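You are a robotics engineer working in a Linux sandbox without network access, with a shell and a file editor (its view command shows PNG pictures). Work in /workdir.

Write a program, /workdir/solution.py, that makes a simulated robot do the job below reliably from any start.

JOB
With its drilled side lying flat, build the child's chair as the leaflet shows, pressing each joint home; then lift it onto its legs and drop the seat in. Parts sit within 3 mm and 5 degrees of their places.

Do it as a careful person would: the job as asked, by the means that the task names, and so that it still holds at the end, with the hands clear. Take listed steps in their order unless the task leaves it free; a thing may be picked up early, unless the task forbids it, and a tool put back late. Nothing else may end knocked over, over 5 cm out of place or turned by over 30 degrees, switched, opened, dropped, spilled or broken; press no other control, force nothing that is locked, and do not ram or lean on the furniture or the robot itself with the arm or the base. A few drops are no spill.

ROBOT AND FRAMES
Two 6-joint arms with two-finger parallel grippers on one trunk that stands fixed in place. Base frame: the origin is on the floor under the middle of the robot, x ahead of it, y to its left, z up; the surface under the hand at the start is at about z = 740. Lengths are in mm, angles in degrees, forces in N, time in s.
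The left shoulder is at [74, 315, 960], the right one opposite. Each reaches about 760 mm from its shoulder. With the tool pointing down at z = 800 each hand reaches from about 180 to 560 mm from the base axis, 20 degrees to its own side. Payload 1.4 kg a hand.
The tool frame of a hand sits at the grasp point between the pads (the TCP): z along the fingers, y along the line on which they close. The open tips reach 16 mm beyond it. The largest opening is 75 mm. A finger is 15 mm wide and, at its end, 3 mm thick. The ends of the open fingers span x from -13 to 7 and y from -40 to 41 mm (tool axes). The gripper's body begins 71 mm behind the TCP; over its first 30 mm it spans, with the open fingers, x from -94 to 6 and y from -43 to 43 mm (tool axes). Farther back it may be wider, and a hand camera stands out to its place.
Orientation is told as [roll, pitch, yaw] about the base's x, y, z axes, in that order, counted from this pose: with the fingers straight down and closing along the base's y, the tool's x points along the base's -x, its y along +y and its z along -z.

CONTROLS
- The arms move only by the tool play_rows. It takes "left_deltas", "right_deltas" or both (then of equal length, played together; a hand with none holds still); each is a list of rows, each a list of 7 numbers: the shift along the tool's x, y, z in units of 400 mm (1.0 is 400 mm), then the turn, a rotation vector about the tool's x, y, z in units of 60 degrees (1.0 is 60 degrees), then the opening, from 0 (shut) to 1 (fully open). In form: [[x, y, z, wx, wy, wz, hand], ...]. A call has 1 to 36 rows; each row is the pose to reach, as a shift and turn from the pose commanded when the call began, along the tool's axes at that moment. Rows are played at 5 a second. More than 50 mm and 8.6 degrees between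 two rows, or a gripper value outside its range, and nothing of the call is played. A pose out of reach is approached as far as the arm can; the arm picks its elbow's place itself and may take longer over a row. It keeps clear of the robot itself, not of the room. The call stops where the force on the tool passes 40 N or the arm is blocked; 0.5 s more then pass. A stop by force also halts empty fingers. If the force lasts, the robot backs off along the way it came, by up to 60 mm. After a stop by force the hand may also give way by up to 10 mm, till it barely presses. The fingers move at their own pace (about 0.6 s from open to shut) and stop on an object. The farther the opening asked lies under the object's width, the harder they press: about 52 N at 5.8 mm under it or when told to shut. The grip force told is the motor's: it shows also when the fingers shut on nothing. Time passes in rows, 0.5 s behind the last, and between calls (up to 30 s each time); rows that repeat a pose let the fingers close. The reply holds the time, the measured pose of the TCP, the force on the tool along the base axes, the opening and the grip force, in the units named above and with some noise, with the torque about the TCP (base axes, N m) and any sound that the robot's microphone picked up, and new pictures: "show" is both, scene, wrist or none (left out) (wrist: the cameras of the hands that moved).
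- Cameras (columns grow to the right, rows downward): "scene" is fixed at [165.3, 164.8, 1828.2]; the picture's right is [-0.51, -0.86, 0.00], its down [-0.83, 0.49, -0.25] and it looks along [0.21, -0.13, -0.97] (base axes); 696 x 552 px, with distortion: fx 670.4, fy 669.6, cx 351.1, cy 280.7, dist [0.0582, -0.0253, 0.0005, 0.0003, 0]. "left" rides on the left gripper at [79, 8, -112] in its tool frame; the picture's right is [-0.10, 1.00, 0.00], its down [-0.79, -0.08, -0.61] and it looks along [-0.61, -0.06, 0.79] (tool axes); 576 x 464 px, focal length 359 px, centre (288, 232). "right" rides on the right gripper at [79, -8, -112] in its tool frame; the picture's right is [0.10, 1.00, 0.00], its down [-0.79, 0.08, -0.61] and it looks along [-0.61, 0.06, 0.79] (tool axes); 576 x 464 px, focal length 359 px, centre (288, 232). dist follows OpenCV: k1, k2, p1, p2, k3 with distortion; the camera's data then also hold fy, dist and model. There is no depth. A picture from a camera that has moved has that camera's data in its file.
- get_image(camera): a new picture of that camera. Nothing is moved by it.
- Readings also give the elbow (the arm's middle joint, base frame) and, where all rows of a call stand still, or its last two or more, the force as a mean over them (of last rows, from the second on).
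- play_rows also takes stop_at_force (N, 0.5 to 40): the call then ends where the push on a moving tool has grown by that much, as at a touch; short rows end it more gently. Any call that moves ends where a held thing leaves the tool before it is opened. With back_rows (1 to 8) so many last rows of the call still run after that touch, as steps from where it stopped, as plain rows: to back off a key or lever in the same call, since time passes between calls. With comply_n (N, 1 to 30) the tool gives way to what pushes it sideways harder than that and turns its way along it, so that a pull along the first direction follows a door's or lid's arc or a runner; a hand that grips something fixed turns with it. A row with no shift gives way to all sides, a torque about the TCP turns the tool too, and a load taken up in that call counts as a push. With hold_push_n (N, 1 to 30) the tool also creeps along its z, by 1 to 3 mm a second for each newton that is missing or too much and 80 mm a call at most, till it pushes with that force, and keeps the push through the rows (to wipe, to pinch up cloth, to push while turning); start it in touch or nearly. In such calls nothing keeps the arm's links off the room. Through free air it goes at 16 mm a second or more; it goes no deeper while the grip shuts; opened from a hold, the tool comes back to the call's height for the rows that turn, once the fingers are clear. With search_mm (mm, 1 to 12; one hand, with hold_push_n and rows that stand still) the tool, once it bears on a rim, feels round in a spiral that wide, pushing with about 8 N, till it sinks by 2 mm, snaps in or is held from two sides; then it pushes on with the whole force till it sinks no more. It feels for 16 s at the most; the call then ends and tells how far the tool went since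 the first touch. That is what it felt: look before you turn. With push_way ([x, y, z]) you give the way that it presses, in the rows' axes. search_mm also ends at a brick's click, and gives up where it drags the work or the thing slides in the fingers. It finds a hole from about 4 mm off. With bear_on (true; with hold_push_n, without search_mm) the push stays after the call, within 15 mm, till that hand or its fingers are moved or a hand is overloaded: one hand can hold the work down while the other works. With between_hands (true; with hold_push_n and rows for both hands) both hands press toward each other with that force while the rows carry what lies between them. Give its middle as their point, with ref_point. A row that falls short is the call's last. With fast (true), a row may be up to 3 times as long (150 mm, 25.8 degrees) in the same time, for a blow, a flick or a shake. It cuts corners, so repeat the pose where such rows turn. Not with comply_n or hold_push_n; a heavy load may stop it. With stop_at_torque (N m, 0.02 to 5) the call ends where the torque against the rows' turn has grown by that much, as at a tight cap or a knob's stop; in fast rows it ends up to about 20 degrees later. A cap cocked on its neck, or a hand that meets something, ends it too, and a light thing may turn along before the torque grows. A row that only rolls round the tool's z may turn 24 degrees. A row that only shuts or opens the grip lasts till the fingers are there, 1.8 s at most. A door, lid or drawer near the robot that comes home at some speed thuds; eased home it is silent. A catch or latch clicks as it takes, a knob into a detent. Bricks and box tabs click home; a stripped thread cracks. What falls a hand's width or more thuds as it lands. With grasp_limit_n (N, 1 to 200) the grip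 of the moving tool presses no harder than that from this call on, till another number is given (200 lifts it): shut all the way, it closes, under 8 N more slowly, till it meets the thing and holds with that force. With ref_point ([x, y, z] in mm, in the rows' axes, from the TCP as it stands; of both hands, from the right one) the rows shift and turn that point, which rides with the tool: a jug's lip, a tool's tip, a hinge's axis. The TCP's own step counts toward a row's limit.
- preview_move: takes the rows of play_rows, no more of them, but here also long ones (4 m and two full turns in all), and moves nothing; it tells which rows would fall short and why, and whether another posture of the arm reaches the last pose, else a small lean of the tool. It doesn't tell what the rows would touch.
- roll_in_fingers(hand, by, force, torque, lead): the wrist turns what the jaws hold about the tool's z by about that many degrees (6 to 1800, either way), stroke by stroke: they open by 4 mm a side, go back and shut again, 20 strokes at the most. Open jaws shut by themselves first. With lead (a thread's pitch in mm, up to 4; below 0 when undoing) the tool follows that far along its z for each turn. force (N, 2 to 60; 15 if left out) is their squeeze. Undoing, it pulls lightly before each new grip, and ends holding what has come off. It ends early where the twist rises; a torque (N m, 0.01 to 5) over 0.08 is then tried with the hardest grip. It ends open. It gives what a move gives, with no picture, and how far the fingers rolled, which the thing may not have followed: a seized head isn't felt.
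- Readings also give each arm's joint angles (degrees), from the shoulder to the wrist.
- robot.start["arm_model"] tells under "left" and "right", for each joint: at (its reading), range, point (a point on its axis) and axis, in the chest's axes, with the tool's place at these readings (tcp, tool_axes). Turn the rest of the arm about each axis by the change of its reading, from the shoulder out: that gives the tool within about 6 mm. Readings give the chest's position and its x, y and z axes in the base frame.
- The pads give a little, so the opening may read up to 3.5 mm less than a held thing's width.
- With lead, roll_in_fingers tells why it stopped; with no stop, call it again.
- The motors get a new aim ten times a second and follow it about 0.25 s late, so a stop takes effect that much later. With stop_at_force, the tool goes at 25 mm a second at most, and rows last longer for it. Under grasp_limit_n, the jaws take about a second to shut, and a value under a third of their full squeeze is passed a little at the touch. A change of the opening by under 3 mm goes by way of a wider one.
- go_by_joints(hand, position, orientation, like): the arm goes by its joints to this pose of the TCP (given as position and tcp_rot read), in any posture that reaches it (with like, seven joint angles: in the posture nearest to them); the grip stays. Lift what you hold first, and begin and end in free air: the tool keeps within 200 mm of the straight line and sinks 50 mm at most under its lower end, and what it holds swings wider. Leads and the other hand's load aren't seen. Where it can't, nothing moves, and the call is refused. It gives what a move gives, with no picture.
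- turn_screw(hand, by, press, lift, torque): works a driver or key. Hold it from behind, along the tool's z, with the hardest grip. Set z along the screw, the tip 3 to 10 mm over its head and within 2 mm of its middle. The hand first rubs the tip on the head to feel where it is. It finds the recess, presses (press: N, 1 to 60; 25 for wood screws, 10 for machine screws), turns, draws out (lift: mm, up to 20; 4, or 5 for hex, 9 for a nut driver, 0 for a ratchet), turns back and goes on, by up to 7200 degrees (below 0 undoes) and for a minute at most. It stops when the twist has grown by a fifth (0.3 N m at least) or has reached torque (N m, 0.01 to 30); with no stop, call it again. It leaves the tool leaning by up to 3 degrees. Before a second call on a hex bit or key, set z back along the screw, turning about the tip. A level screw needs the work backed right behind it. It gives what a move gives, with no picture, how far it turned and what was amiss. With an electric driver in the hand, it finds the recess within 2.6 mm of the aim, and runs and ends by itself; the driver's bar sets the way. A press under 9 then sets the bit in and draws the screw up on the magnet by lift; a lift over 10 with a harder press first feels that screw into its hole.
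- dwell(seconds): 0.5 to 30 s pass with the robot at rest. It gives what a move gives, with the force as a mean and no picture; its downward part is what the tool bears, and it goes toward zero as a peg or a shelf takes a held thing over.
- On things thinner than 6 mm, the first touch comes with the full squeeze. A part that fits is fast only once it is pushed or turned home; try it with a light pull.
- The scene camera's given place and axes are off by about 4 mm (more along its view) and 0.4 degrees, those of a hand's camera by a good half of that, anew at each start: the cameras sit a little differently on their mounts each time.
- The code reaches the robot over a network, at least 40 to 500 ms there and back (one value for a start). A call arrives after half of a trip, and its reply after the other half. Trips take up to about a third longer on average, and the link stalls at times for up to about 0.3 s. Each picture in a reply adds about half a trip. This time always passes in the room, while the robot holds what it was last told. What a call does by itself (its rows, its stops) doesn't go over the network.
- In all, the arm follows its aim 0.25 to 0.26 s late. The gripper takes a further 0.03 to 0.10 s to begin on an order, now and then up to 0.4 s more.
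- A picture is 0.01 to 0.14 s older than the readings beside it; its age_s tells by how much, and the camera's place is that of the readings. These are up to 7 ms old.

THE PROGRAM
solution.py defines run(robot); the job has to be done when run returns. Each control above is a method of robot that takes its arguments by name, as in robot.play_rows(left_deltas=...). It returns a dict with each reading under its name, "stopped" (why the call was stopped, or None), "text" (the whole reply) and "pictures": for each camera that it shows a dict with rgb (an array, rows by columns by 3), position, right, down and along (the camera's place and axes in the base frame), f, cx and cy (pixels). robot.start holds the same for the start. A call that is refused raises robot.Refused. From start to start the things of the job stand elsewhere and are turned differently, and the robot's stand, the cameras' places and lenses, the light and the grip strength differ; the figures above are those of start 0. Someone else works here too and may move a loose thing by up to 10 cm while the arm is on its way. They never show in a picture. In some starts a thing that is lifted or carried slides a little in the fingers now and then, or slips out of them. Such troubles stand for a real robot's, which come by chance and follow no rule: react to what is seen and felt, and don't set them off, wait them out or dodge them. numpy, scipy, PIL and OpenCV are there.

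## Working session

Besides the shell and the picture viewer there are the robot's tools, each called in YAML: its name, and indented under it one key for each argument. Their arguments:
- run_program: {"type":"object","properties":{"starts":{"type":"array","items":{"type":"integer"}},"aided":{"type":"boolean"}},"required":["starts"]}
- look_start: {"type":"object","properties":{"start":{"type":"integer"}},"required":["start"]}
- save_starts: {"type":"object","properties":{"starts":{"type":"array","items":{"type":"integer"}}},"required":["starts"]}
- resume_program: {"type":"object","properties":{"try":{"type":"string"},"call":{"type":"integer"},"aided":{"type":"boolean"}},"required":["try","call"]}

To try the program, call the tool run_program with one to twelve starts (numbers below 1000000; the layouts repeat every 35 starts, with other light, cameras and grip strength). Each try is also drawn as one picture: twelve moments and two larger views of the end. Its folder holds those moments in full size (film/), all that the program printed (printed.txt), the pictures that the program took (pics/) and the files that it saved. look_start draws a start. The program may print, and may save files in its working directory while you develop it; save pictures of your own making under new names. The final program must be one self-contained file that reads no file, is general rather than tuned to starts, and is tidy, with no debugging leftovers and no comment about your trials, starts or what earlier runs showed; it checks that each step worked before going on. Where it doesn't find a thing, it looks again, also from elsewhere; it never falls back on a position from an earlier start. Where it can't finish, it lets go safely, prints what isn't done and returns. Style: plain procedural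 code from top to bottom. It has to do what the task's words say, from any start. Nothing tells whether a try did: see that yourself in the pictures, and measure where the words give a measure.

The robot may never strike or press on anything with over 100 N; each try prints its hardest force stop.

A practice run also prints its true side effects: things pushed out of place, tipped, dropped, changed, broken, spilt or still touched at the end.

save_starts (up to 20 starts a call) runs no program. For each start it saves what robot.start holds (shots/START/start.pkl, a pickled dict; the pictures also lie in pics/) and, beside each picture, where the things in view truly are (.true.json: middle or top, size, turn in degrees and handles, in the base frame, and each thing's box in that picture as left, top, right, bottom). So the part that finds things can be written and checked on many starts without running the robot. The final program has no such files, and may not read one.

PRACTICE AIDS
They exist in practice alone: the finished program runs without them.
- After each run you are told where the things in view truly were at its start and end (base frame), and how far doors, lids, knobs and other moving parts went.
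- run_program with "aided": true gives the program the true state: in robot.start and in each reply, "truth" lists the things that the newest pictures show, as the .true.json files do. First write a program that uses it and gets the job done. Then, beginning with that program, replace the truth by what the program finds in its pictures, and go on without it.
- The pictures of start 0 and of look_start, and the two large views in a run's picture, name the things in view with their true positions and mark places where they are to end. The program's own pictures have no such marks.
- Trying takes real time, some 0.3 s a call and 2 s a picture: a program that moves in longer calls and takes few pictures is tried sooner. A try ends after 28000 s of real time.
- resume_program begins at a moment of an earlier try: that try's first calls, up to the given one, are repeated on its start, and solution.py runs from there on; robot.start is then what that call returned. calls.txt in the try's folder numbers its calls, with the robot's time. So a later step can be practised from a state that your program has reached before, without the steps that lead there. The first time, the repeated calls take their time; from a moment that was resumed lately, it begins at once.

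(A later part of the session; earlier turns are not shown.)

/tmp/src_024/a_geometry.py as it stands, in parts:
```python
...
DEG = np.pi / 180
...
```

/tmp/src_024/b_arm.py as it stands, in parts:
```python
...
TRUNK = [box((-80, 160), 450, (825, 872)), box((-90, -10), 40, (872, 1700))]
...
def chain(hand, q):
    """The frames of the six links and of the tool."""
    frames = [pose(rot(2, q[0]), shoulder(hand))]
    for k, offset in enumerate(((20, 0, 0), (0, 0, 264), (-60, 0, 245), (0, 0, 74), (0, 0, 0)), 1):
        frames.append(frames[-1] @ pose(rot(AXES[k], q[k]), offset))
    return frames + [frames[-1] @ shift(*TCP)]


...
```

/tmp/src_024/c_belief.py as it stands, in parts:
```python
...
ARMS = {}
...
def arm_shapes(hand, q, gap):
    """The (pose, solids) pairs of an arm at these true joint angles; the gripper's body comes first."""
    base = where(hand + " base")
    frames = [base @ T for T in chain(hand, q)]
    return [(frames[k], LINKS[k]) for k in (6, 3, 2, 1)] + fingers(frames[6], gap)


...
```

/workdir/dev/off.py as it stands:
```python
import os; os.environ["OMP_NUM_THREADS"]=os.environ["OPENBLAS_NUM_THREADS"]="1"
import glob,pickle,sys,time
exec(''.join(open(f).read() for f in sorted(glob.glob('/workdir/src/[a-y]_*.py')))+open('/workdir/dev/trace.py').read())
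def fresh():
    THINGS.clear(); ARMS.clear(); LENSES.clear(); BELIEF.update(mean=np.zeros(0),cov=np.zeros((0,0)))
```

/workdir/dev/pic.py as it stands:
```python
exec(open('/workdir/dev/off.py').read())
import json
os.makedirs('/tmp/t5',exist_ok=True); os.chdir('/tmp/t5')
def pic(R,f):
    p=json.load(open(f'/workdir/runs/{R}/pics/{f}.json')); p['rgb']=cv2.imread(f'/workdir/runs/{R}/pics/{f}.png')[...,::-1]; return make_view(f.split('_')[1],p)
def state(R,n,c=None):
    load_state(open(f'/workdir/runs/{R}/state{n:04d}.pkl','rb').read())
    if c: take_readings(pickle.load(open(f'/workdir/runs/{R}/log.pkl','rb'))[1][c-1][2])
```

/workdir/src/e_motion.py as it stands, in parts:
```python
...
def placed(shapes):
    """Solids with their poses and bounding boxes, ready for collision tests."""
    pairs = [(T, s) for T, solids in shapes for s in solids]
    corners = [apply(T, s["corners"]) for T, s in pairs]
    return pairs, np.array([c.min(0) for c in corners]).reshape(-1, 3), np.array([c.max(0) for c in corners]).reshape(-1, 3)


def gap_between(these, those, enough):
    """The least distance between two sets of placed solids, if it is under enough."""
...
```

```bash
cd /workdir; python3 - <<'F'
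import glob,re,numpy as np
for f in sorted(glob.glob('runs/02[46]_*/notes.txt')):
    L=[l for l in open(f) if ' look ' in l or ' entered ' in l or 'STEP' in l]
    step=''
    for a,b in zip(L,L[1:]):
        if 'STEP' in a: step=a.split('STEP')[1].strip()
        if ' look ' in a and ' entered ' in b:
            v=np.array(re.search(r'look \[([^\]]*)\]',a).group(1).replace(',',' ').split(),float).reshape(-1,3)
            o=np.linalg.norm(v[:,:2],axis=1).max()
            if o>1.5: print(f.split('/')[1],step,round(o,1))
F
grep -h -o "out of reach[^.]*\.[^.]*" runs/026_*/notes.txt | head; grep -h -i "pop" runs/026_*/notes.txt | head
```

```text
024_start43 fit_dowel (5, True) 1.7
026_start37 fit_rail (3,) 1.6
026_start38 fit_dowel (5, True) 35.4
026_start38 fit_dowel (1, True) 8.9
026_start40 fit_upper () 1.8
out of reach, approached as far as the arm can: row 8 (row 8: the arm would meet the robot's body; short by 4.0 mm and 0
out of reach, approached as far as the arm can: row 1 (row 1: the arm would meet the robot's body; short by 3.0 mm and 0
out of reach, approached as far as the arm can: row 3 (row 3: the arm would meet the robot's body; short by 3.0 mm and 0
out of reach, approached as far as the arm can: row 7 (row 7: the arm would meet the robot's body; short by 4.0 mm and 0
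out of reach, approached as far as the arm can: row 1 (row 1: the arm would meet the robot's body; short by 4.0 mm and 0
out of reach, approached as far as the arm can: row 1 (row 1: the arm would meet the robot's body; short by 4.0 mm and 0
[1980s c546]    >> heard: pop
```

```bash
cd /workdir; grep -n -B6 -A3 "out of reach" runs/026_start39/notes.txt | cut -c1-260 | head -70; cat dev/slides.py; cat dev/fake.py | head -60; head -30 dev/e12.py
```

```text
788-[1757s c482] seat down 6.48 [6.6  2.1  1.15 5.32 2.92 1.14 5.25 2.51 0.43] |seat T[384, 193, 933] y-75 t0 d[ 1.6  3.2 11.9]
789-[1757s c482] CHECKPOINT seat down
790-[1760s c483] ease right [-0.3  -0.73 -1.88] [ 0.03  0.3   0.15 -0.5   0.12 -0.66] bias [ 0.04 -0.13  0.05 -0.01  0.03 -0.04] F [-0.7 -4.3  2.7]
791-[1764s c486]   view 235 left 5 
792-[1764s c486]   view 236 right 8 tray:0.51
793-[1764s c486] seat left [-4.4  -1.38 -0.13  0.06 -0.06 -0.08] |seat T[378, 191, 928] y-75 t0 d[ 2.6  2.9 11.1] |lower T[352, 308, 940] y15 t90 d[1.9 3.5 0.1]
794:[1776s c488]    >> right hand out of reach, approached as far as the arm can: row 8 (row 8: the arm would meet the robot's body; short by 4.0 mm and 0.0 degrees)
795:[1778s c490]    >> right hand out of reach, approached as far as the arm can: row 1 (row 1: the arm would meet the robot's body; short by 3.0 mm and 0.0 degrees)
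796:[1780s c492]    >> right hand out of reach, approached as far as the arm can: row 3 (row 3: the arm would meet the robot's body; short by 3.0 mm and 0.0 degrees)
797-[1780s c492] SETBACK drop_seat_in () the right arm is held up on its way
798-[1780s c492] CHECKPOINT setback
799-[1780s c492] REVIEW []
800-[1792s c496]   view 237 scene 6 
801:[1803s c498]    >> right hand out of reach, approached as far as the arm can: row 7 (row 7: the arm would meet the robot's body; short by 4.0 mm and 0.0 degrees)
802:[1804s c500]    >> right hand out of reach, approached as far as the arm can: row 1 (row 1: the arm would meet the robot's body; short by 4.0 mm and 0.0 degrees)
803:[1806s c502]    >> right hand out of reach, approached as far as the arm can: row 1 (row 1: the arm would meet the robot's body; short by 4.0 mm and 0.0 degrees)
804-[1806s c502] SETBACK drop_seat_in () the right arm is held up on its way
805-[1806s c502] CHECKPOINT setback
806-[1806s c502] REVIEW []
exec(open('/workdir/dev/pic.py').read())
np.set_printoptions(precision=0)
for d in sorted(glob.glob(f'/workdir/runs/{sys.argv[1]}_*')):
    R=os.path.basename(d); log=pickle.load(open(d+'/log.pkl','rb'))[1]
    ns=np.array(sorted(int(f[-8:-4]) for f in glob.glob(d+'/state*.pkl')))
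    for h in SIDE:
        cur=[]; 
        for c,(k,kw,r) in enumerate(log,1):
            if h+'_grip_force' not in r: continue
            if r[h+'_grip_force']>15 and r[h+'_finger_gap']>4:
                if not cur: state(R,int(ns[ns>=c][0]))
                take_readings(r); T=where(h); g=r[h+'_finger_gap']
                ok=lambda t: ('dowel' in t['name'] and np.linalg.norm(t['centre']-T[:3,3])<40 or 'drop' in t['name']) if g<10 else 'dowel' not in t['name'] and 'drop' not in t['name']
                ts=[t for t in r.get('truth',[]) if ok(t)]
                ref=next((x[1] for x in cur if x[1] is not None),None)
                t=min(ts,key=lambda t:np.linalg.norm(apply(inv(T),t['centre'])-(0 if ref is None else ref)),default=None)
                p=None if t is None else apply(inv(T),t['centre'])
                if p is not None and (np.linalg.norm(p)>130 or ref is not None and np.linalg.norm(p-ref)>25): p=None
                cur.append((c,p,t and t['name'],T[2,:3]))
            elif cur:
                cur=[x for x in cur if x[1] is not None]
                if len(cur)>1:
                    P=np.array([x[1] for x in cur]); dd=np.linalg.norm(np.diff(P,axis=0),axis=1); i=dd.argmax()
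                    if dd[i]>float(sys.argv[2]): print(R[-2:],h[0],cur[0][2][:12],'c',cur[i][0],cur[i+1][0],'of',cur[0][0],P[i],'->',P[i+1]-P[i],'down',-10*cur[i+1][3],'end',P[-1]-P[0])
                cur=[]
exec(open('/workdir/dev/sim.py').read())
import collections
ROWS=[0]
def play(robot,aims,show='none',**o):
    for h,rows in aims.items():
        a=ARMS[h]; prev=a['aim']
        for q in rows:
            d,an=apart(forward(h,prev),forward(h,q)); prev=q
            assert d<50 and an<8.6*DEG,('step',d,an/DEG)
        a['aim']=q=rows[-1]
        for _ in range(6): q=q+a['aim']-aim_at(h,q)
        a.update(q=q,terms=error_terms(h,q,0),gap=a['opening'] or WIDTH[0]); ROWS[0]+=len(rows)+5
    return {'short':False}
WIDTH=[0]; _grasp=grasp
def grasp(robot,plan,*a): WIDTH[0]=plan.get('width'); return _grasp(robot,plan,*a)
_release=release
def release(*a,**k): r=_release(*a,**k); WIDTH[0]=0; return r
def track(view,names=None): return {n:1 for n in THINGS}
def view_in(r,c): return {'camera':c}
def picture(r,c): return {'camera':c}
def doubt(*a): return np.zeros(3)
_press=press
def press(*a): HEARD.append('snap'); return _press(*a)
import types; FAKE=types.SimpleNamespace(Refused=KeyError)
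def checkpoint(t=''): pass
PLANS=[]
def note(*a):
    if 'plan' in a[0]: PLANS.append(a)
    if a[0]=='way?': PLANS.append(('','x')+a[2:])
def trial(s,steps,seed=0,verbose=False):
    setup(s,seed); PLANS.clear(); ROWS[0]=0; t=time.time(); res='ok'
    try:
        for f,*a in steps: f(None,*a)
    except Mishap as e: res=f'FAIL {f.__name__} {a} {e}'
    fl=lambda p:next((f'{x:.1f}' for x in p if isinstance(x,float)),'')
    print(s,where('lower')[:2,3],res,f'{time.time()-t:.0f}s sim {ROWS[0]/5:.0f}',' '.join(p[1][0]+''.join(x[0].upper() for x in p if isinstance(x,str) and x in SIDE)+fl(p) for p in PLANS),flush=True)
    if verbose:
        for p in PLANS: print('  ',*p)
_route=route
def route(hand,goal,*a):
    try: return _route(hand,goal,*a)
    except Mishap:
        pickle.dump((dump_state(),hand,goal),open(f'/tmp/sim/route{int(time.time()*10)%100000}.pkl','wb')); raise
def main(robot):
    survey(robot); checkpoint('surveyed')
    steps=([(lay_out_side,)]+[(fit_dowel,k,False) for k in (5,4,1,3,0,2)]+[(fit_rail,k) for k in (0,1,2,3,5,4)]+[(fit_dowel,k,True) for k in (5,4,1,3,0,2)]
       +[(fit_upper,)]+[(press_joint,k) for k in (0,2,3,1,4,5)]+[(stand_up,),(drop_seat_in,)])
    for s in steps:
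        note('STEP',s[0].__name__,s[1:])
        if not persist(robot,*s): return
        checkpoint(s[0].__name__)
    for h in SIDE: park(robot,h)
    track(picture(robot,'scene'))
```

```bash
cd /workdir; grep -l "robot's body" runs/*/notes.txt; cat dev/pic.py; cat /tmp/a.py | head -80
```

```text
runs/005_start0/notes.txt
runs/011_start0/notes.txt
runs/024_start52/notes.txt
runs/026_start39/notes.txt
exec(open('/workdir/dev/off.py').read())
import json
os.makedirs('/tmp/t5',exist_ok=True); os.chdir('/tmp/t5')
def pic(R,f):
    p=json.load(open(f'/workdir/runs/{R}/pics/{f}.json')); p['rgb']=cv2.imread(f'/workdir/runs/{R}/pics/{f}.png')[...,::-1]; return make_view(f.split('_')[1],p)
def state(R,n,c=None):
    load_state(open(f'/workdir/runs/{R}/state{n:04d}.pkl','rb').read())
    if c: take_readings(pickle.load(open(f'/workdir/runs/{R}/log.pkl','rb'))[1][c-1][2])
exec(open('/workdir/dev/fake.py').read())
def cheat(r):
    for h in SIDE: park(r,h)
    for k in range(6):
        put(f'rail {k}',rail_place(k),np.zeros(6),'lower')
        for top in (0,1): b,S,_=socket(k,top); put(f'dowel {k+6*top}',S,np.zeros(6),b)
def show(r): print('   chair',apply(where('lower'),(0,0,119))[:2],round(np.arctan2(where('lower')[1,1],where('lower')[0,1])/DEG-90)%360)
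build=[(fit_dowel,k,False) for k in (5,4,1,3,0,2)]+[(fit_rail,k) for k in (0,1,2,3,5,4)]+[(fit_dowel,k,True) for k in (5,4,1,3,0,2)]
steps=[(lay_out_side,)]+(build if sys.argv[1]=='all' else [(cheat,)])+[(fit_upper,)]+[(press_joint,k) for k in (0,2,3,1,4,5)]+[(stand_up,),(show,),(drop_seat_in,)]
for s in map(int,sys.argv[2:]): trial(s,steps,verbose=len(sys.argv)==3)
```

```bash
cd /workdir; sed -n 806,830p runs/026_start39/notes.txt | cut -c1-200; grep "robot's body" runs/024_start52/notes.txt | cut -c1-200; cat > /tmp/b.py <<'F'
exec(open('/workdir/dev/pic.py').read())
np.set_printoptions(precision=1)
for R,cs in (('026_start39',(488,490,492,498,500,502)),):
    log=pickle.load(open(f'/workdir/runs/{R}/log.pkl','rb'))[1]
    for c in cs:
        state(R,492,c); q=ARMS['right']['q']; fr=chain('right',q)
        sh=arm_shapes('right',q,4)
        print(c,q/DEG,'elbow',fr[2][:3,3],'wrist',fr[3][:3,3],fr[4][:3,3],'tcp',fr[6][:3,3],[round(gap_between(placed([s]),placed([(np.eye(4),TRUNK)]),100),1) for s in sh], log[c-1][2]['right_elbow'])
F
python3 /tmp/b.py; python3 dev/slides.py 026 4
```

```text
[1806s c502] REVIEW []
[1817s c506]   view 238 scene 6 
[1832s c508]   view 239 right 8 tray:0.50
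[1836s c509] ease right [-5.09  1.01 -0.28] [ 0.54  0.05  0.23 -0.54 -0.05  0.01] bias [0. 0. 0. 0. 0. 0.] F [-2.8  0.7 -1.2]
[1838s c510]   view 240 right 8 seat:0.69 tray:0.60
[1857s c513]   view 241 left 4 
[1857s c514]   view 242 scene 5 upper:0.64
[1857s c514] seat pushed 0.98 [-0.03 -0.07 -0.81 -0.18 -0.25 -0.16] |seat T[383, 193, 928] y-75 t0 d[ 1.7  4.6 10.3] |lower T[353, 310, 940] y15 t90 d[1.7 2.9 0.1]
[1857s c514] CHECKPOINT drop_seat_in
[1862s c515] wall 2886.13 cpu 347.67
[1862s c515] CHECKPOINT end
[569s c190]    >> right hand out of reach, approached as far as the arm can: row 5 (row 5: the arm would meet the robot's body; short by 4.0 mm and 1.0 degrees) | heard: snap
488 [ 91.8  42.1 115.6 -71.6  65.4 -87. ] elbow [  53.8 -103.  1155.8] wrist [ 49.1  45.2 951.7] [ 46.8 119.  956.7] tcp [215.3 153.6 956.3] [np.float64(27.5), np.float64(41.0), np.float64(29.4), np.float64(30.1), np.float64(37.9), np.float64(46.7)] [53.9, -102.7, 1156.2]
490 [ 91.6  42.4 115.8 -72.5  65.3 -87.3] elbow [  54.4 -101.9 1154.8] wrist [ 50.2  44.7 949.6] [ 48.1 118.5 955.2] tcp [216.6 153.  955.3] [np.float64(26.2), np.float64(38.7), np.float64(27.4), np.float64(30.9), np.float64(36.6), np.float64(45.6)] [54.1, -102.2, 1155.0]
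492 [ 91.6  42.6 115.8 -72.7  65.3 -87.4] elbow [  54.3 -101.5 1154.5] wrist [ 50.2  44.4 948.8] [ 48.1 118.2 954.3] tcp [216.6 152.7 954.5] [np.float64(25.5), np.float64(37.8), np.float64(26.6), np.float64(30.9), np.float64(35.9), np.float64(45.1)] [54.2, -100.9, 1154.0]
498 [ 91.6  42.2 115.5 -71.2  65.5 -87. ] elbow [  54.4 -102.8 1155.6] wrist [ 50.2  45.8 951.9] [ 48.1 119.7 956.5] tcp [216.8 153.4 956. ] [np.float64(27.5), np.float64(41.3), np.float64(29.4), np.float64(31.0), np.float64(37.9), np.float64(46.4)] [54.1, -103.0, 1155.1]
500 [ 91.6  42.2 115.5 -71.4  65.6 -87. ] elbow [  54.5 -102.6 1155.4] wrist [ 50.3  45.5 951.3] [ 48.3 119.4 956. ] tcp [217.  152.8 955.5] [np.float64(27.0), np.float64(40.7), np.float64(29.0), np.float64(31.0), np.float64(37.5), np.float64(45.9)] [54.0, -102.0, 1154.9]
502 [ 91.6  42.2 115.5 -71.4  65.6 -87. ] elbow [  54.5 -102.6 1155.4] wrist [ 50.3  45.5 951.3] [ 48.3 119.4 956. ] tcp [217.  152.8 955.5] [np.float64(27.0), np.float64(40.7), np.float64(29.0), np.float64(31.0), np.float64(37.5), np.float64(45.9)] [53.8, -102.1, 1155.1]
36 l chair dowel c 36 37 of 29 [13.  3. 20.] -> [-4.  1. -1.] down [7. 0. 7.] end [ 1.  0. -1.]
36 l chair dowel c 45 46 of 44 [ 5.  2. 25.] -> [ 4.  3. -2.] down [ 4. -0.  9.] end [ 3.  3. -1.]
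36 l chair dowel c 60 61 of 59 [ 6.  3. 26.] -> [ 3.  3. -2.] down [ 4. -0.  9.] end [ 3.  2. -2.]
36 l chair dowel c 87 88 of 86 [ 7.  3. 25.] -> [ 2.  2. -2.] down [ 4. -0.  9.] end [ 3.  2. -2.]
36 l chair dowel c 334 335 of 325 [17.  5. 17.] -> [-4. -0. -2.] down [8. 0. 6.] end [ 1.  1. -1.]
36 l chair dowel c 351 352 of 342 [10.  5. 18.] -> [ 4. -0.  2.] down [7. 0. 7.] end [ 3.  2. -1.]
36 l chair dowel c 359 360 of 358 [10.  3. 24.] -> [ 3.  2. -2.] down [ 6. -0.  8.] end [ 3. -0. -2.]
36 r pine seat ra c 102 103 of 101 [ 48.   3. -31.] -> [4. 1. 2.] down [-8. -0.  6.] end [ 4. -1.  3.]
36 r pine seat ra c 129 130 of 127 [ 54.   2. -36.] -> [4. 0. 7.] down [-3. -7.  6.] end [ 7. -1.  7.]
36 r pine seat ra c 150 151 of 149 [ 12.  -2. 100.] -> [ 1.  5. -0.] down [ 2. -0. 10.] end [0. 5. 0.]
36 r pine seat ra c 195 196 of 192 [17. 90.  6.] -> [ 16.   2. -12.] down [-8. -0.  6.] end [ 17.   2. -13.]
36 r pine seat ra c 272 274 of 268 [ 79.  99. -22.] -> [-14.  -2.  -6.] down [9. 0. 4.] end [-23.  -1. -10.]
36 r drop-in seat c 487 488 of 487 [ 10.   0. 106.] -> [ -1. -10.  -0.] down [  0. -10.   3.] end [-3. -7. -1.]
37 l chair dowel c 67 68 of 66 [10. -0. 24.] -> [-4.  0.  1.] down [ 4. -0.  9.] end [-4.  0.  1.]
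37 l pine seat ra c 119 120 of 118 [-0.  2.  0.] -> [ 2. -4.  1.] down [10. -0.  3.] end [ 3. -3.  1.]
37 l right side f c 506 507 of 504 [ 27.  25. -17.] -> [ 5.  0. -1.] down [ 5. -0.  8.] end [ 3. -3. -1.]
37 r wide back ra c 303 304 of 302 [-1. -2. -0.] -> [ 3.  3. -0.] down [-0. -0. 10.] end [ 1.  2. -0.]
37 r wide back ra c 343 344 of 340 [52. -1. 87.] -> [-4. -2. -1.] down [ 5. -0.  9.] end [ 0. -1.  0.]
37 r drop-in seat c 533 534 of 533 [ 29.   3. 105.] -> [-1.  7.  2.] down [-0. 10.  3.] end [-0.  5.  1.]
38 l chair dowel c 36 37 of 25 [12.  6. 22.] -> [-5. -1. -1.] down [7. 0. 7.] end [-0.  2. -0.]
38 l chair dowel c 45 46 of 44 [ 9.  2. 25.] -> [ 0.  4. -2.] down [6. 0. 8.] end [ 1.  3. -1.]
38 l chair dowel c 76 77 of 75 [ 7.  2. 25.] -> [-0.  4. -1.] down [ 4. -0.  9.] end [ 1.  5. -1.]
38 l chair dowel c 106 107 of 105 [ 5.  1. 25.] -> [ 2.  4. -2.] down [ 4. -0.  9.] end [ 2.  3. -2.]
38 l chair dowel c 378 379 of 377 [ 9.  2. 24.] -> [ 1.  4. -1.] down [6. 0. 8.] end [ 0.  5. -2.]
38 l right side f c 420 421 of 418 [20. 28. -0.] -> [ 2.  6. -2.] down [ 5. -0.  9.] end [0. 2. 0.]
38 r pine seat ra c 120 121 of 119 [-3.  2.  6.] -> [ 7. -4. -2.] down [-7.  0.  7.] end [ 6. -4. -1.]
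38 r pine seat ra c 150 151 of 149 [-2.  1.  6.] -> [ 7. -4. -2.] down [-7.  0.  7.] end [ 7. -4. -1.]
38 r pine seat ra c 196 197 of 196 [  6.   4. 126.] -> [-11.   0.  -7.] down [8. 0. 6.] end [-15.  -2.  -9.]
38 r pine seat ra c 212 213 of 210 [-59.  82. -10.] -> [15. -1. -9.] down [-9.  0.  4.] end [15. -2. -9.]
38 r pine seat ra c 269 270 of 268 [ -38. -110.   36.] -> [ 16.   3. -12.] down [-7. -0.  7.] end [ 16.   3. -13.]
38 r chair dowel c 342 343 of 341 [ 8. -3. 25.] -> [-1.  4.  2.] down [ 6. -0.  8.] end [-3.  3.  3.]
39 l chair dowel c 47 48 of 40 [14. -5. 21.] -> [-4. -0. -3.] down [7. 0. 7.] end [-0. -2.  0.]
39 l pine seat ra c 133 134 of 132 [33. -3. 95.] -> [ 4.  1. -1.] down [3. 0. 9.] end [ 4. -0. -1.]
39 l chair dowel c 291 292 of 285 [ 9. -4. 21.] -> [ 4. -1.  2.] down [7. 0. 7.] end [-0.  0.  2.]
39 r pine seat ra c 119 120 of 118 [ 5. -2.  0.] -> [-4. -1. -0.] down [-8. -0.  6.] end [-4. -1.  1.]
39 r pine seat ra c 145 146 of 144 [ 4. -2.  1.] -> [-4. -0. -0.] down [-9. -0.  4.] end [-4. -0. -1.]
39 r pine seat ra c 161 162 of 160 [19.  3. 99.] -> [ 1. -5. -0.] down [ 2.  0. 10.] end [ 2. -5. -1.]
39 r thin stretch c 180 181 of 177 [-39.   2.  41.] -> [-5.  1.  1.] down [-8.  0.  6.] end [-5.  4. -0.]
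39 r thin stretch c 209 210 of 208 [39.  1. 41.] -> [ 6. -4.  1.] down [7. 0. 7.] end [ 6. -3. -0.]
39 r wide back ra c 257 258 of 256 [ 5. -2. -2.] -> [-6. -0. -3.] down [-9. -0.  4.] end [-5. -0. -2.]
39 r wide back ra c 277 278 of 272 [50. -3. 85.] -> [5. 0. 2.] down [ 5. -0.  9.] end [ 0. -5.  1.]
39 r drop-in seat c 464 465 of 464 [ 2. -4. 96.] -> [-2. -8.  0.] down [  0. -10.   3.] end [-1. -4.  2.]
40 l chair dowel c 38 39 of 30 [11. -0. 17.] -> [ 4. -1.  2.] down [ 7. -0.  7.] end [ 1. -3.  1.]
40 l chair dowel c 375 376 of 368 [12. -1. 17.] -> [ 4. -1.  2.] down [ 7. -0.  7.] end [ 1. -3.  0.]
40 l chair dowel c 415 416 of 414 [13.  2. 26.] -> [-1. -4. -1.] down [4. 0. 9.] end [-1. -5.  1.]
40 r pine seat ra c 120 121 of 119 [23. -3. 17.] -> [ 4.  4. -1.] down [ 5. -2.  8.] end [ 3.  6. -2.]
40 r pine seat ra c 138 139 of 137 [ 51.   3. -33.] -> [-1. -5.  3.] down [-8. -0.  6.] end [-1. -5.  3.]
40 r pine seat ra c 153 154 of 152 [33.  2. 95.] -> [ 4.  1. -2.] down [ 3. -0.  9.] end [ 3.  1. -1.]
40 r pine seat ra c 189 190 of 189 [  9.   4. 122.] -> [-8.  1. -6.] down [ 8. -0.  6.] end [-15.  -1.  -9.]
40 r pine seat ra c 206 207 of 204 [ 4. 81. 42.] -> [ 16.  -0. -10.] down [-8. -0.  6.] end [ 16.   0. -11.]
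40 r pine seat ra c 279 281 of 279 [ 78. 100. -24.] -> [-12.   0.  -6.] down [9. 0. 4.] end [-12.   0.  -6.]
40 r drop-in seat c 505 506 of 505 [  6.  -0. 107.] -> [-1. -9.  1.] down [ -0. -10.   2.] end [-3. -7.  1.]
41 l chair dowel c 44 45 of 25 [13.  4. 21.] -> [-4.  0. -1.] down [ 7. -0.  7.] end [ 1.  0. -2.]
41 l chair dowel c 83 84 of 82 [ 5.  3. 26.] -> [ 3.  2. -2.] down [ 4. -0.  9.] end [ 3.  2. -2.]
41 l chair dowel c 110 111 of 109 [ 5.  3. 26.] -> [ 4.  3. -2.] down [ 4. -0.  9.] end [ 4.  2. -3.]
41 l pine seat ra c 154 155 of 153 [-1.  3.  4.] -> [ 7. -4.  0.] down [-7. -1.  7.] end [ 6. -4.  1.]
41 l chair dowel c 330 331 of 329 [12. -2. 22.] -> [ 2.  8. -2.] down [8. 0. 6.] end [ 1.  8. -2.]
41 l chair dowel c 393 394 of 392 [ 9.  5. 24.] -> [ 4.  1. -3.] down [6. 0. 8.] end [ 4.  1. -3.]
41 r pine seat ra c 126 127 of 125 [-0.  4.  5.] -> [ 4. -9. -2.] down [-7.  1.  7.] end [  5. -10.  -1.]
41 r thin stretch c 227 228 of 226 [49. -3. 48.] -> [-8.  8. -1.] down [ 6. -1.  8.] end [-8.  6. -0.]
41 r wide back ra c 249 250 of 248 [-7.  3.  1.] -> [12.  1. -0.] down [-0. -0. 10.] end [11.  2.  0.]
41 r wide back ra c 270 271 of 269 [-35.  -5.  -9.] -> [4. 7. 6.] down [ 9. -0.  4.] end [4. 5. 8.]
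41 r wide back ra c 287 288 of 286 [61. -0. 83.] -> [ 1.  5. -1.] down [ 6. -0.  8.] end [ 1.  7. -1.]
41 r wide back ra c 298 299 of 297 [-4.  4.  5.] -> [ 7.  2. -3.] down [-6.  0.  8.] end [ 7.  1. -2.]
41 r wide back ra c 316 317 of 315 [62. -3. 79.] -> [-1.  9.  1.] down [7. 0. 8.] end [-1. 10.  1.]
41 r drop-in seat c 523 524 of 514 [ 28. -11. 126.] -> [ 4.  1. -3.] down [ -0. -10.  -0.] end [2. 8. 1.]
44 l chair dowel c 27 28 of 26 [ 15. -11.  18.] -> [-3.  0.  4.] down [8. 0. 6.] end [-3. -2.  3.]
44 l chair dowel c 44 45 of 43 [ 14. -11.  20.] -> [-5.  2.  5.] down [ 7. -0.  7.] end [-4. -0.  5.]
44 l chair dowel c 60 61 of 59 [  7. -10.  23.] -> [-6.  2.  2.] down [4. 0. 9.] end [-6.  1.  2.]
44 l chair dowel c 77 78 of 76 [ 10. -10.  24.] -> [-8.  4.  3.] down [4. 0. 9.] end [-8.  3.  3.]
44 l chair dowel c 90 91 of 89 [  7. -11.  25.] -> [-4.  3.  1.] down [ 4. -0.  9.] end [-4.  2.  2.]
44 l chair dowel c 105 106 of 104 [  6. -10.  24.] -> [-7.  3.  2.] down [ 3.  0. 10.] end [-8.  1.  2.]
44 l pine seat ra c 138 139 of 137 [ 32. -10.  95.] -> [ 7. -1. -2.] down [ 3. -0.  9.] end [ 5. -1. -2.]
44 l chair dowel c 318 319 of 317 [ 14. -11.  20.] -> [-6.  5.  6.] down [7. 0. 7.] end [-6.  4.  7.]
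44 l chair dowel c 349 350 of 348 [ 14. -11.  21.] -> [-3.  3.  3.] down [8. 0. 6.] end [-2.  0.  3.]
44 l chair dowel c 366 367 of 365 [ 14. -10.  21.] -> [-5.  4.  4.] down [7. 0. 7.] end [-5.  3.  4.]
44 l chair dowel c 382 383 of 381 [ 12. -10.  22.] -> [-8.  7.  5.] down [6. 0. 8.] end [-8.  6.  6.]
44 l chair dowel c 397 398 of 396 [ 11. -10.  23.] -> [-6.  1.  2.] down [4. 0. 9.] end [-4.  1.  2.]
44 l chair dowel c 410 411 of 409 [  9. -10.  25.] -> [-6.  1.  3.] down [4. 0. 9.] end [-6.  2.  3.]
44 l right side f c 438 439 of 426 [ -52. -105.   42.] -> [-4. -1. -2.] down [5. 0. 9.] end [ 1. -1.  0.]
44 l right side f c 484 485 of 481 [ 21.  19. -24.] -> [ 8.  7. -6.] down [  0. -10.  -0.] end [  3.   4. -15.]
44 r pine seat ra c 120 121 of 119 [ 27.  -9. -17.] -> [-1. 18.  4.] down [-8.  0.  6.] end [-0. 18.  4.]
44 r pine seat ra c 150 151 of 149 [ 5. -9.  0.] -> [-8.  6. -6.] down [-8. -0.  6.] end [-8.  8. -7.]
44 r pine seat ra c 167 168 of 166 [43.  2. 91.] -> [ -6. -12.   3.] down [3. 0. 9.] end [ -7. -13.   3.]
44 r wide back ra c 273 274 of 272 [57. -9. 83.] -> [-4. -1.  3.] down [5. 0. 9.] end [-3. -2.  3.]
44 r wide back ra c 286 287 of 285 [  5. -10.  -3.] -> [-11.  10.  -7.] down [-8. -2.  6.] end [-10.  11.  -7.]
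44 r wide back ra c 306 307 of 305 [61. -1. 83.] -> [-7. -8.  4.] down [5. 0. 9.] end [-7. -9.  4.]
44 r drop-in seat c 498 499 of 498 [ -5.  -5. 100.] -> [ 1. -5.  1.] down [ -0. -10.   2.] end [-1. -2.  3.]
46 l chair dowel c 25 26 of 24 [ 9.  4. 25.] -> [ 4.  1. -2.] down [ 6. -0.  8.] end [ 3. -0. -3.]
46 l chair dowel c 38 39 of 37 [ 5.  4. 26.] -> [ 4.  1. -2.] down [ 4. -0.  9.] end [ 4.  1. -2.]
46 l chair dowel c 52 53 of 51 [ 5.  3. 26.] -> [ 4.  2. -3.] down [4. 0. 9.] end [ 5.  2. -3.]
46 l chair dowel c 65 66 of 64 [ 4.  3. 27.] -> [ 7.  0. -4.] down [ 4. -0.  9.] end [ 7.  0. -3.]
46 l chair dowel c 91 92 of 90 [ 5.  4. 25.] -> [ 6. -0. -3.] down [4. 0. 9.] end [ 6. -1. -3.]
46 l pine seat ra c 106 107 of 105 [ 27.   4. -10.] -> [-1. -7. -5.] down [-9.  0.  4.] end [-1. -6. -4.]
46 l pine seat ra c 122 123 of 121 [20.  1. 98.] -> [-6.  3.  1.] down [ 2.  0. 10.] end [-5.  0.  1.]
46 l pine seat ra c 135 136 of 134 [-29.  -4.  -5.] -> [-0.  4. -4.] down [10. -0.  3.] end [ 0.  3. -6.]
46 l thin stretch c 168 169 of 167 [-1. -5. 13.] -> [ 0.  8. -5.] down [10. -0.  3.] end [ 1.  6. -4.]
46 l thin stretch c 185 186 of 184 [22.  4. 98.] -> [-7.  1.  2.] down [ 2.  0. 10.] end [-6.  1.  2.]
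46 l thin stretch c 217 218 of 216 [54.  4. 86.] -> [-5. -1.  3.] down [5. 0. 9.] end [-5.  0.  3.]
46 l chair dowel c 311 312 of 310 [11. -1. 23.] -> [ 4.  5. -3.] down [8. 0. 6.] end [ 4.  5. -4.]
46 l chair dowel c 357 358 of 356 [ 7.  3. 25.] -> [ 6.  1. -2.] down [4. 0. 9.] end [ 6. -0. -2.]
46 l chair dowel c 385 386 of 384 [ 5.  3. 26.] -> [ 4.  2. -3.] down [4. 0. 9.] end [ 4.  2. -2.]
46 l right side f c 400 401 of 398 [21. 32.  4.] -> [ 4. -2. -2.] down [ 3. -0.  9.] end [-1. -1.  1.]
46 l right side f c 453 454 of 452 [ 32.  30. -18.] -> [-4. -1.  3.] down [ 4. -1.  9.] end [-6.  0.  4.]
46 r pine seat ra c 154 155 of 153 [31. -1. 97.] -> [ 2.  6. -1.] down [ 3. -0.  9.] end [ 2.  6. -1.]
46 r wide back ra c 229 230 of 228 [-2.  5. -0.] -> [-2. -7. -0.] down [ 0.  0. 10.] end [-2. -8. -1.]
46 r wide back ra c 239 240 of 238 [64.  2.  5.] -> [-5.  2.  3.] down [ 8. -4.  4.] end [-3. -1.  3.]
46 r wide back ra c 278 279 of 277 [-3. -4. -1.] -> [4. 3. 5.] down [10.  3.  1.] end [8. 5. 7.]
46 r wide back ra c 299 300 of 298 [48. -0. 91.] -> [ 2.  6. -1.] down [ 5. -0.  9.] end [ 2.  5. -1.]
50 l chair dowel c 68 69 of 67 [16. -0. 19.] -> [-2. -5.  1.] down [ 6. -0.  8.] end [-2. -5. -0.]
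50 l chair dowel c 83 84 of 82 [14.  1. 23.] -> [-2. -7. -0.] down [ 4. -0.  9.] end [-2. -6.  1.]
50 l chair dowel c 111 112 of 110 [13.  0. 21.] -> [-2. -4. -0.] down [4. 0. 9.] end [-2. -4.  0.]
50 l chair dowel c 377 378 of 376 [17. -3. 17.] -> [-1. -4.  2.] down [7. 0. 7.] end [-2. -5.  2.]
50 l chair dowel c 392 393 of 391 [18. -2. 17.] -> [-2. -4.  1.] down [7. 0. 7.] end [-2. -4.  2.]
50 l chair dowel c 423 424 of 422 [17. -1. 20.] -> [-4. -5.  2.] down [6. 0. 8.] end [-3. -5.  2.]
50 l pine seat ra c 512 513 of 512 [  4.  -7. 127.] -> [ 3.  1. -3.] down [  0. -10.  -0.] end [ 4.  3. -2.]
50 r left side fr c 14 15 of 13 [-24. -22.  11.] -> [-0.  0.  6.] down [-0.  0. 10.] end [-1.  0.  7.]
50 r chair dowel c 40 41 of 39 [10.  6. 24.] -> [ 3. -4. -3.] down [ 4. -0.  9.] end [ 4. -5. -2.]
50 r pine seat ra c 126 127 of 125 [ 6. -0. -3.] -> [-5.  7.  2.] down [-4.  4.  8.] end [-9.  3.  1.]
50 r pine seat ra c 154 155 of 153 [ 7. -0. -2.] -> [-6. -6. 10.] down [-8. -0.  6.] end [-6. -6.  9.]
50 r pine seat ra c 169 170 of 168 [51.  7. 88.] -> [ 7. -6. -1.] down [5. 0. 9.] end [ 8. -7. -3.]
50 r pine seat ra c 198 200 of 196 [ 21.   1. 127.] -> [-12.  -0.  -8.] down [8. 0. 6.] end [-13.   2.  -9.]
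50 r pine seat ra c 220 222 of 218 [ -6. -39. 122.] -> [ 10.  -1. -11.] down [-7. -0.  7.] end [ 11.  -1. -10.]
50 r wide back ra c 255 256 of 254 [-3. -6. -0.] -> [ 8.  5. -5.] down [ 6. -5.  6.] end [ 6.  9. -5.]
50 r wide back ra c 275 276 of 271 [67.  0. 72.] -> [ 4. -1.  0.] down [6. 0. 8.] end [ 1. -2. -1.]
50 r wide back ra c 284 285 of 283 [ 6.  0. -5.] -> [-8. -6.  3.] down [-7. -0.  7.] end [-7. -7.  4.]
50 r wide back ra c 302 303 of 301 [54.  8. 88.] -> [ 3. -8. -3.] down [5. 0. 9.] end [ 4. -7. -2.]
50 r drop-in seat c 528 529 of 526 [  1.  11. 118.] -> [ 7. -2. -0.] down [ 0. 10. -0.] end [14.  4.  1.]
55 l chair dowel c 301 302 of 300 [15. -2. 19.] -> [-2.  3.  2.] down [7. 0. 7.] end [-2.  3.  2.]
55 r pine seat ra c 117 118 of 116 [50.  0. 37.] -> [-1.  2.  4.] down [ 7. -1.  7.] end [-1. -1.  5.]
55 r pine seat ra c 141 142 of 137 [-6. -1.  5.] -> [0. 1. 4.] down [-0.  0. 10.] end [-3.  1.  7.]
55 r pine seat ra c 206 207 of 204 [17. 87.  4.] -> [ 14.   0. -12.] down [-8.  0.  6.] end [ 14.  -0. -11.]
55 r pine seat ra c 278 280 of 278 [ 81.  97. -19.] -> [-13.  -0.  -7.] down [9. 0. 5.] end [-13.  -0.  -7.]
55 r drop-in seat c 497 498 of 495 [  5. -11. 109.] -> [-8.  1.  3.] down [ -0. -10.  -0.] end [-9. -7.  4.]
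```

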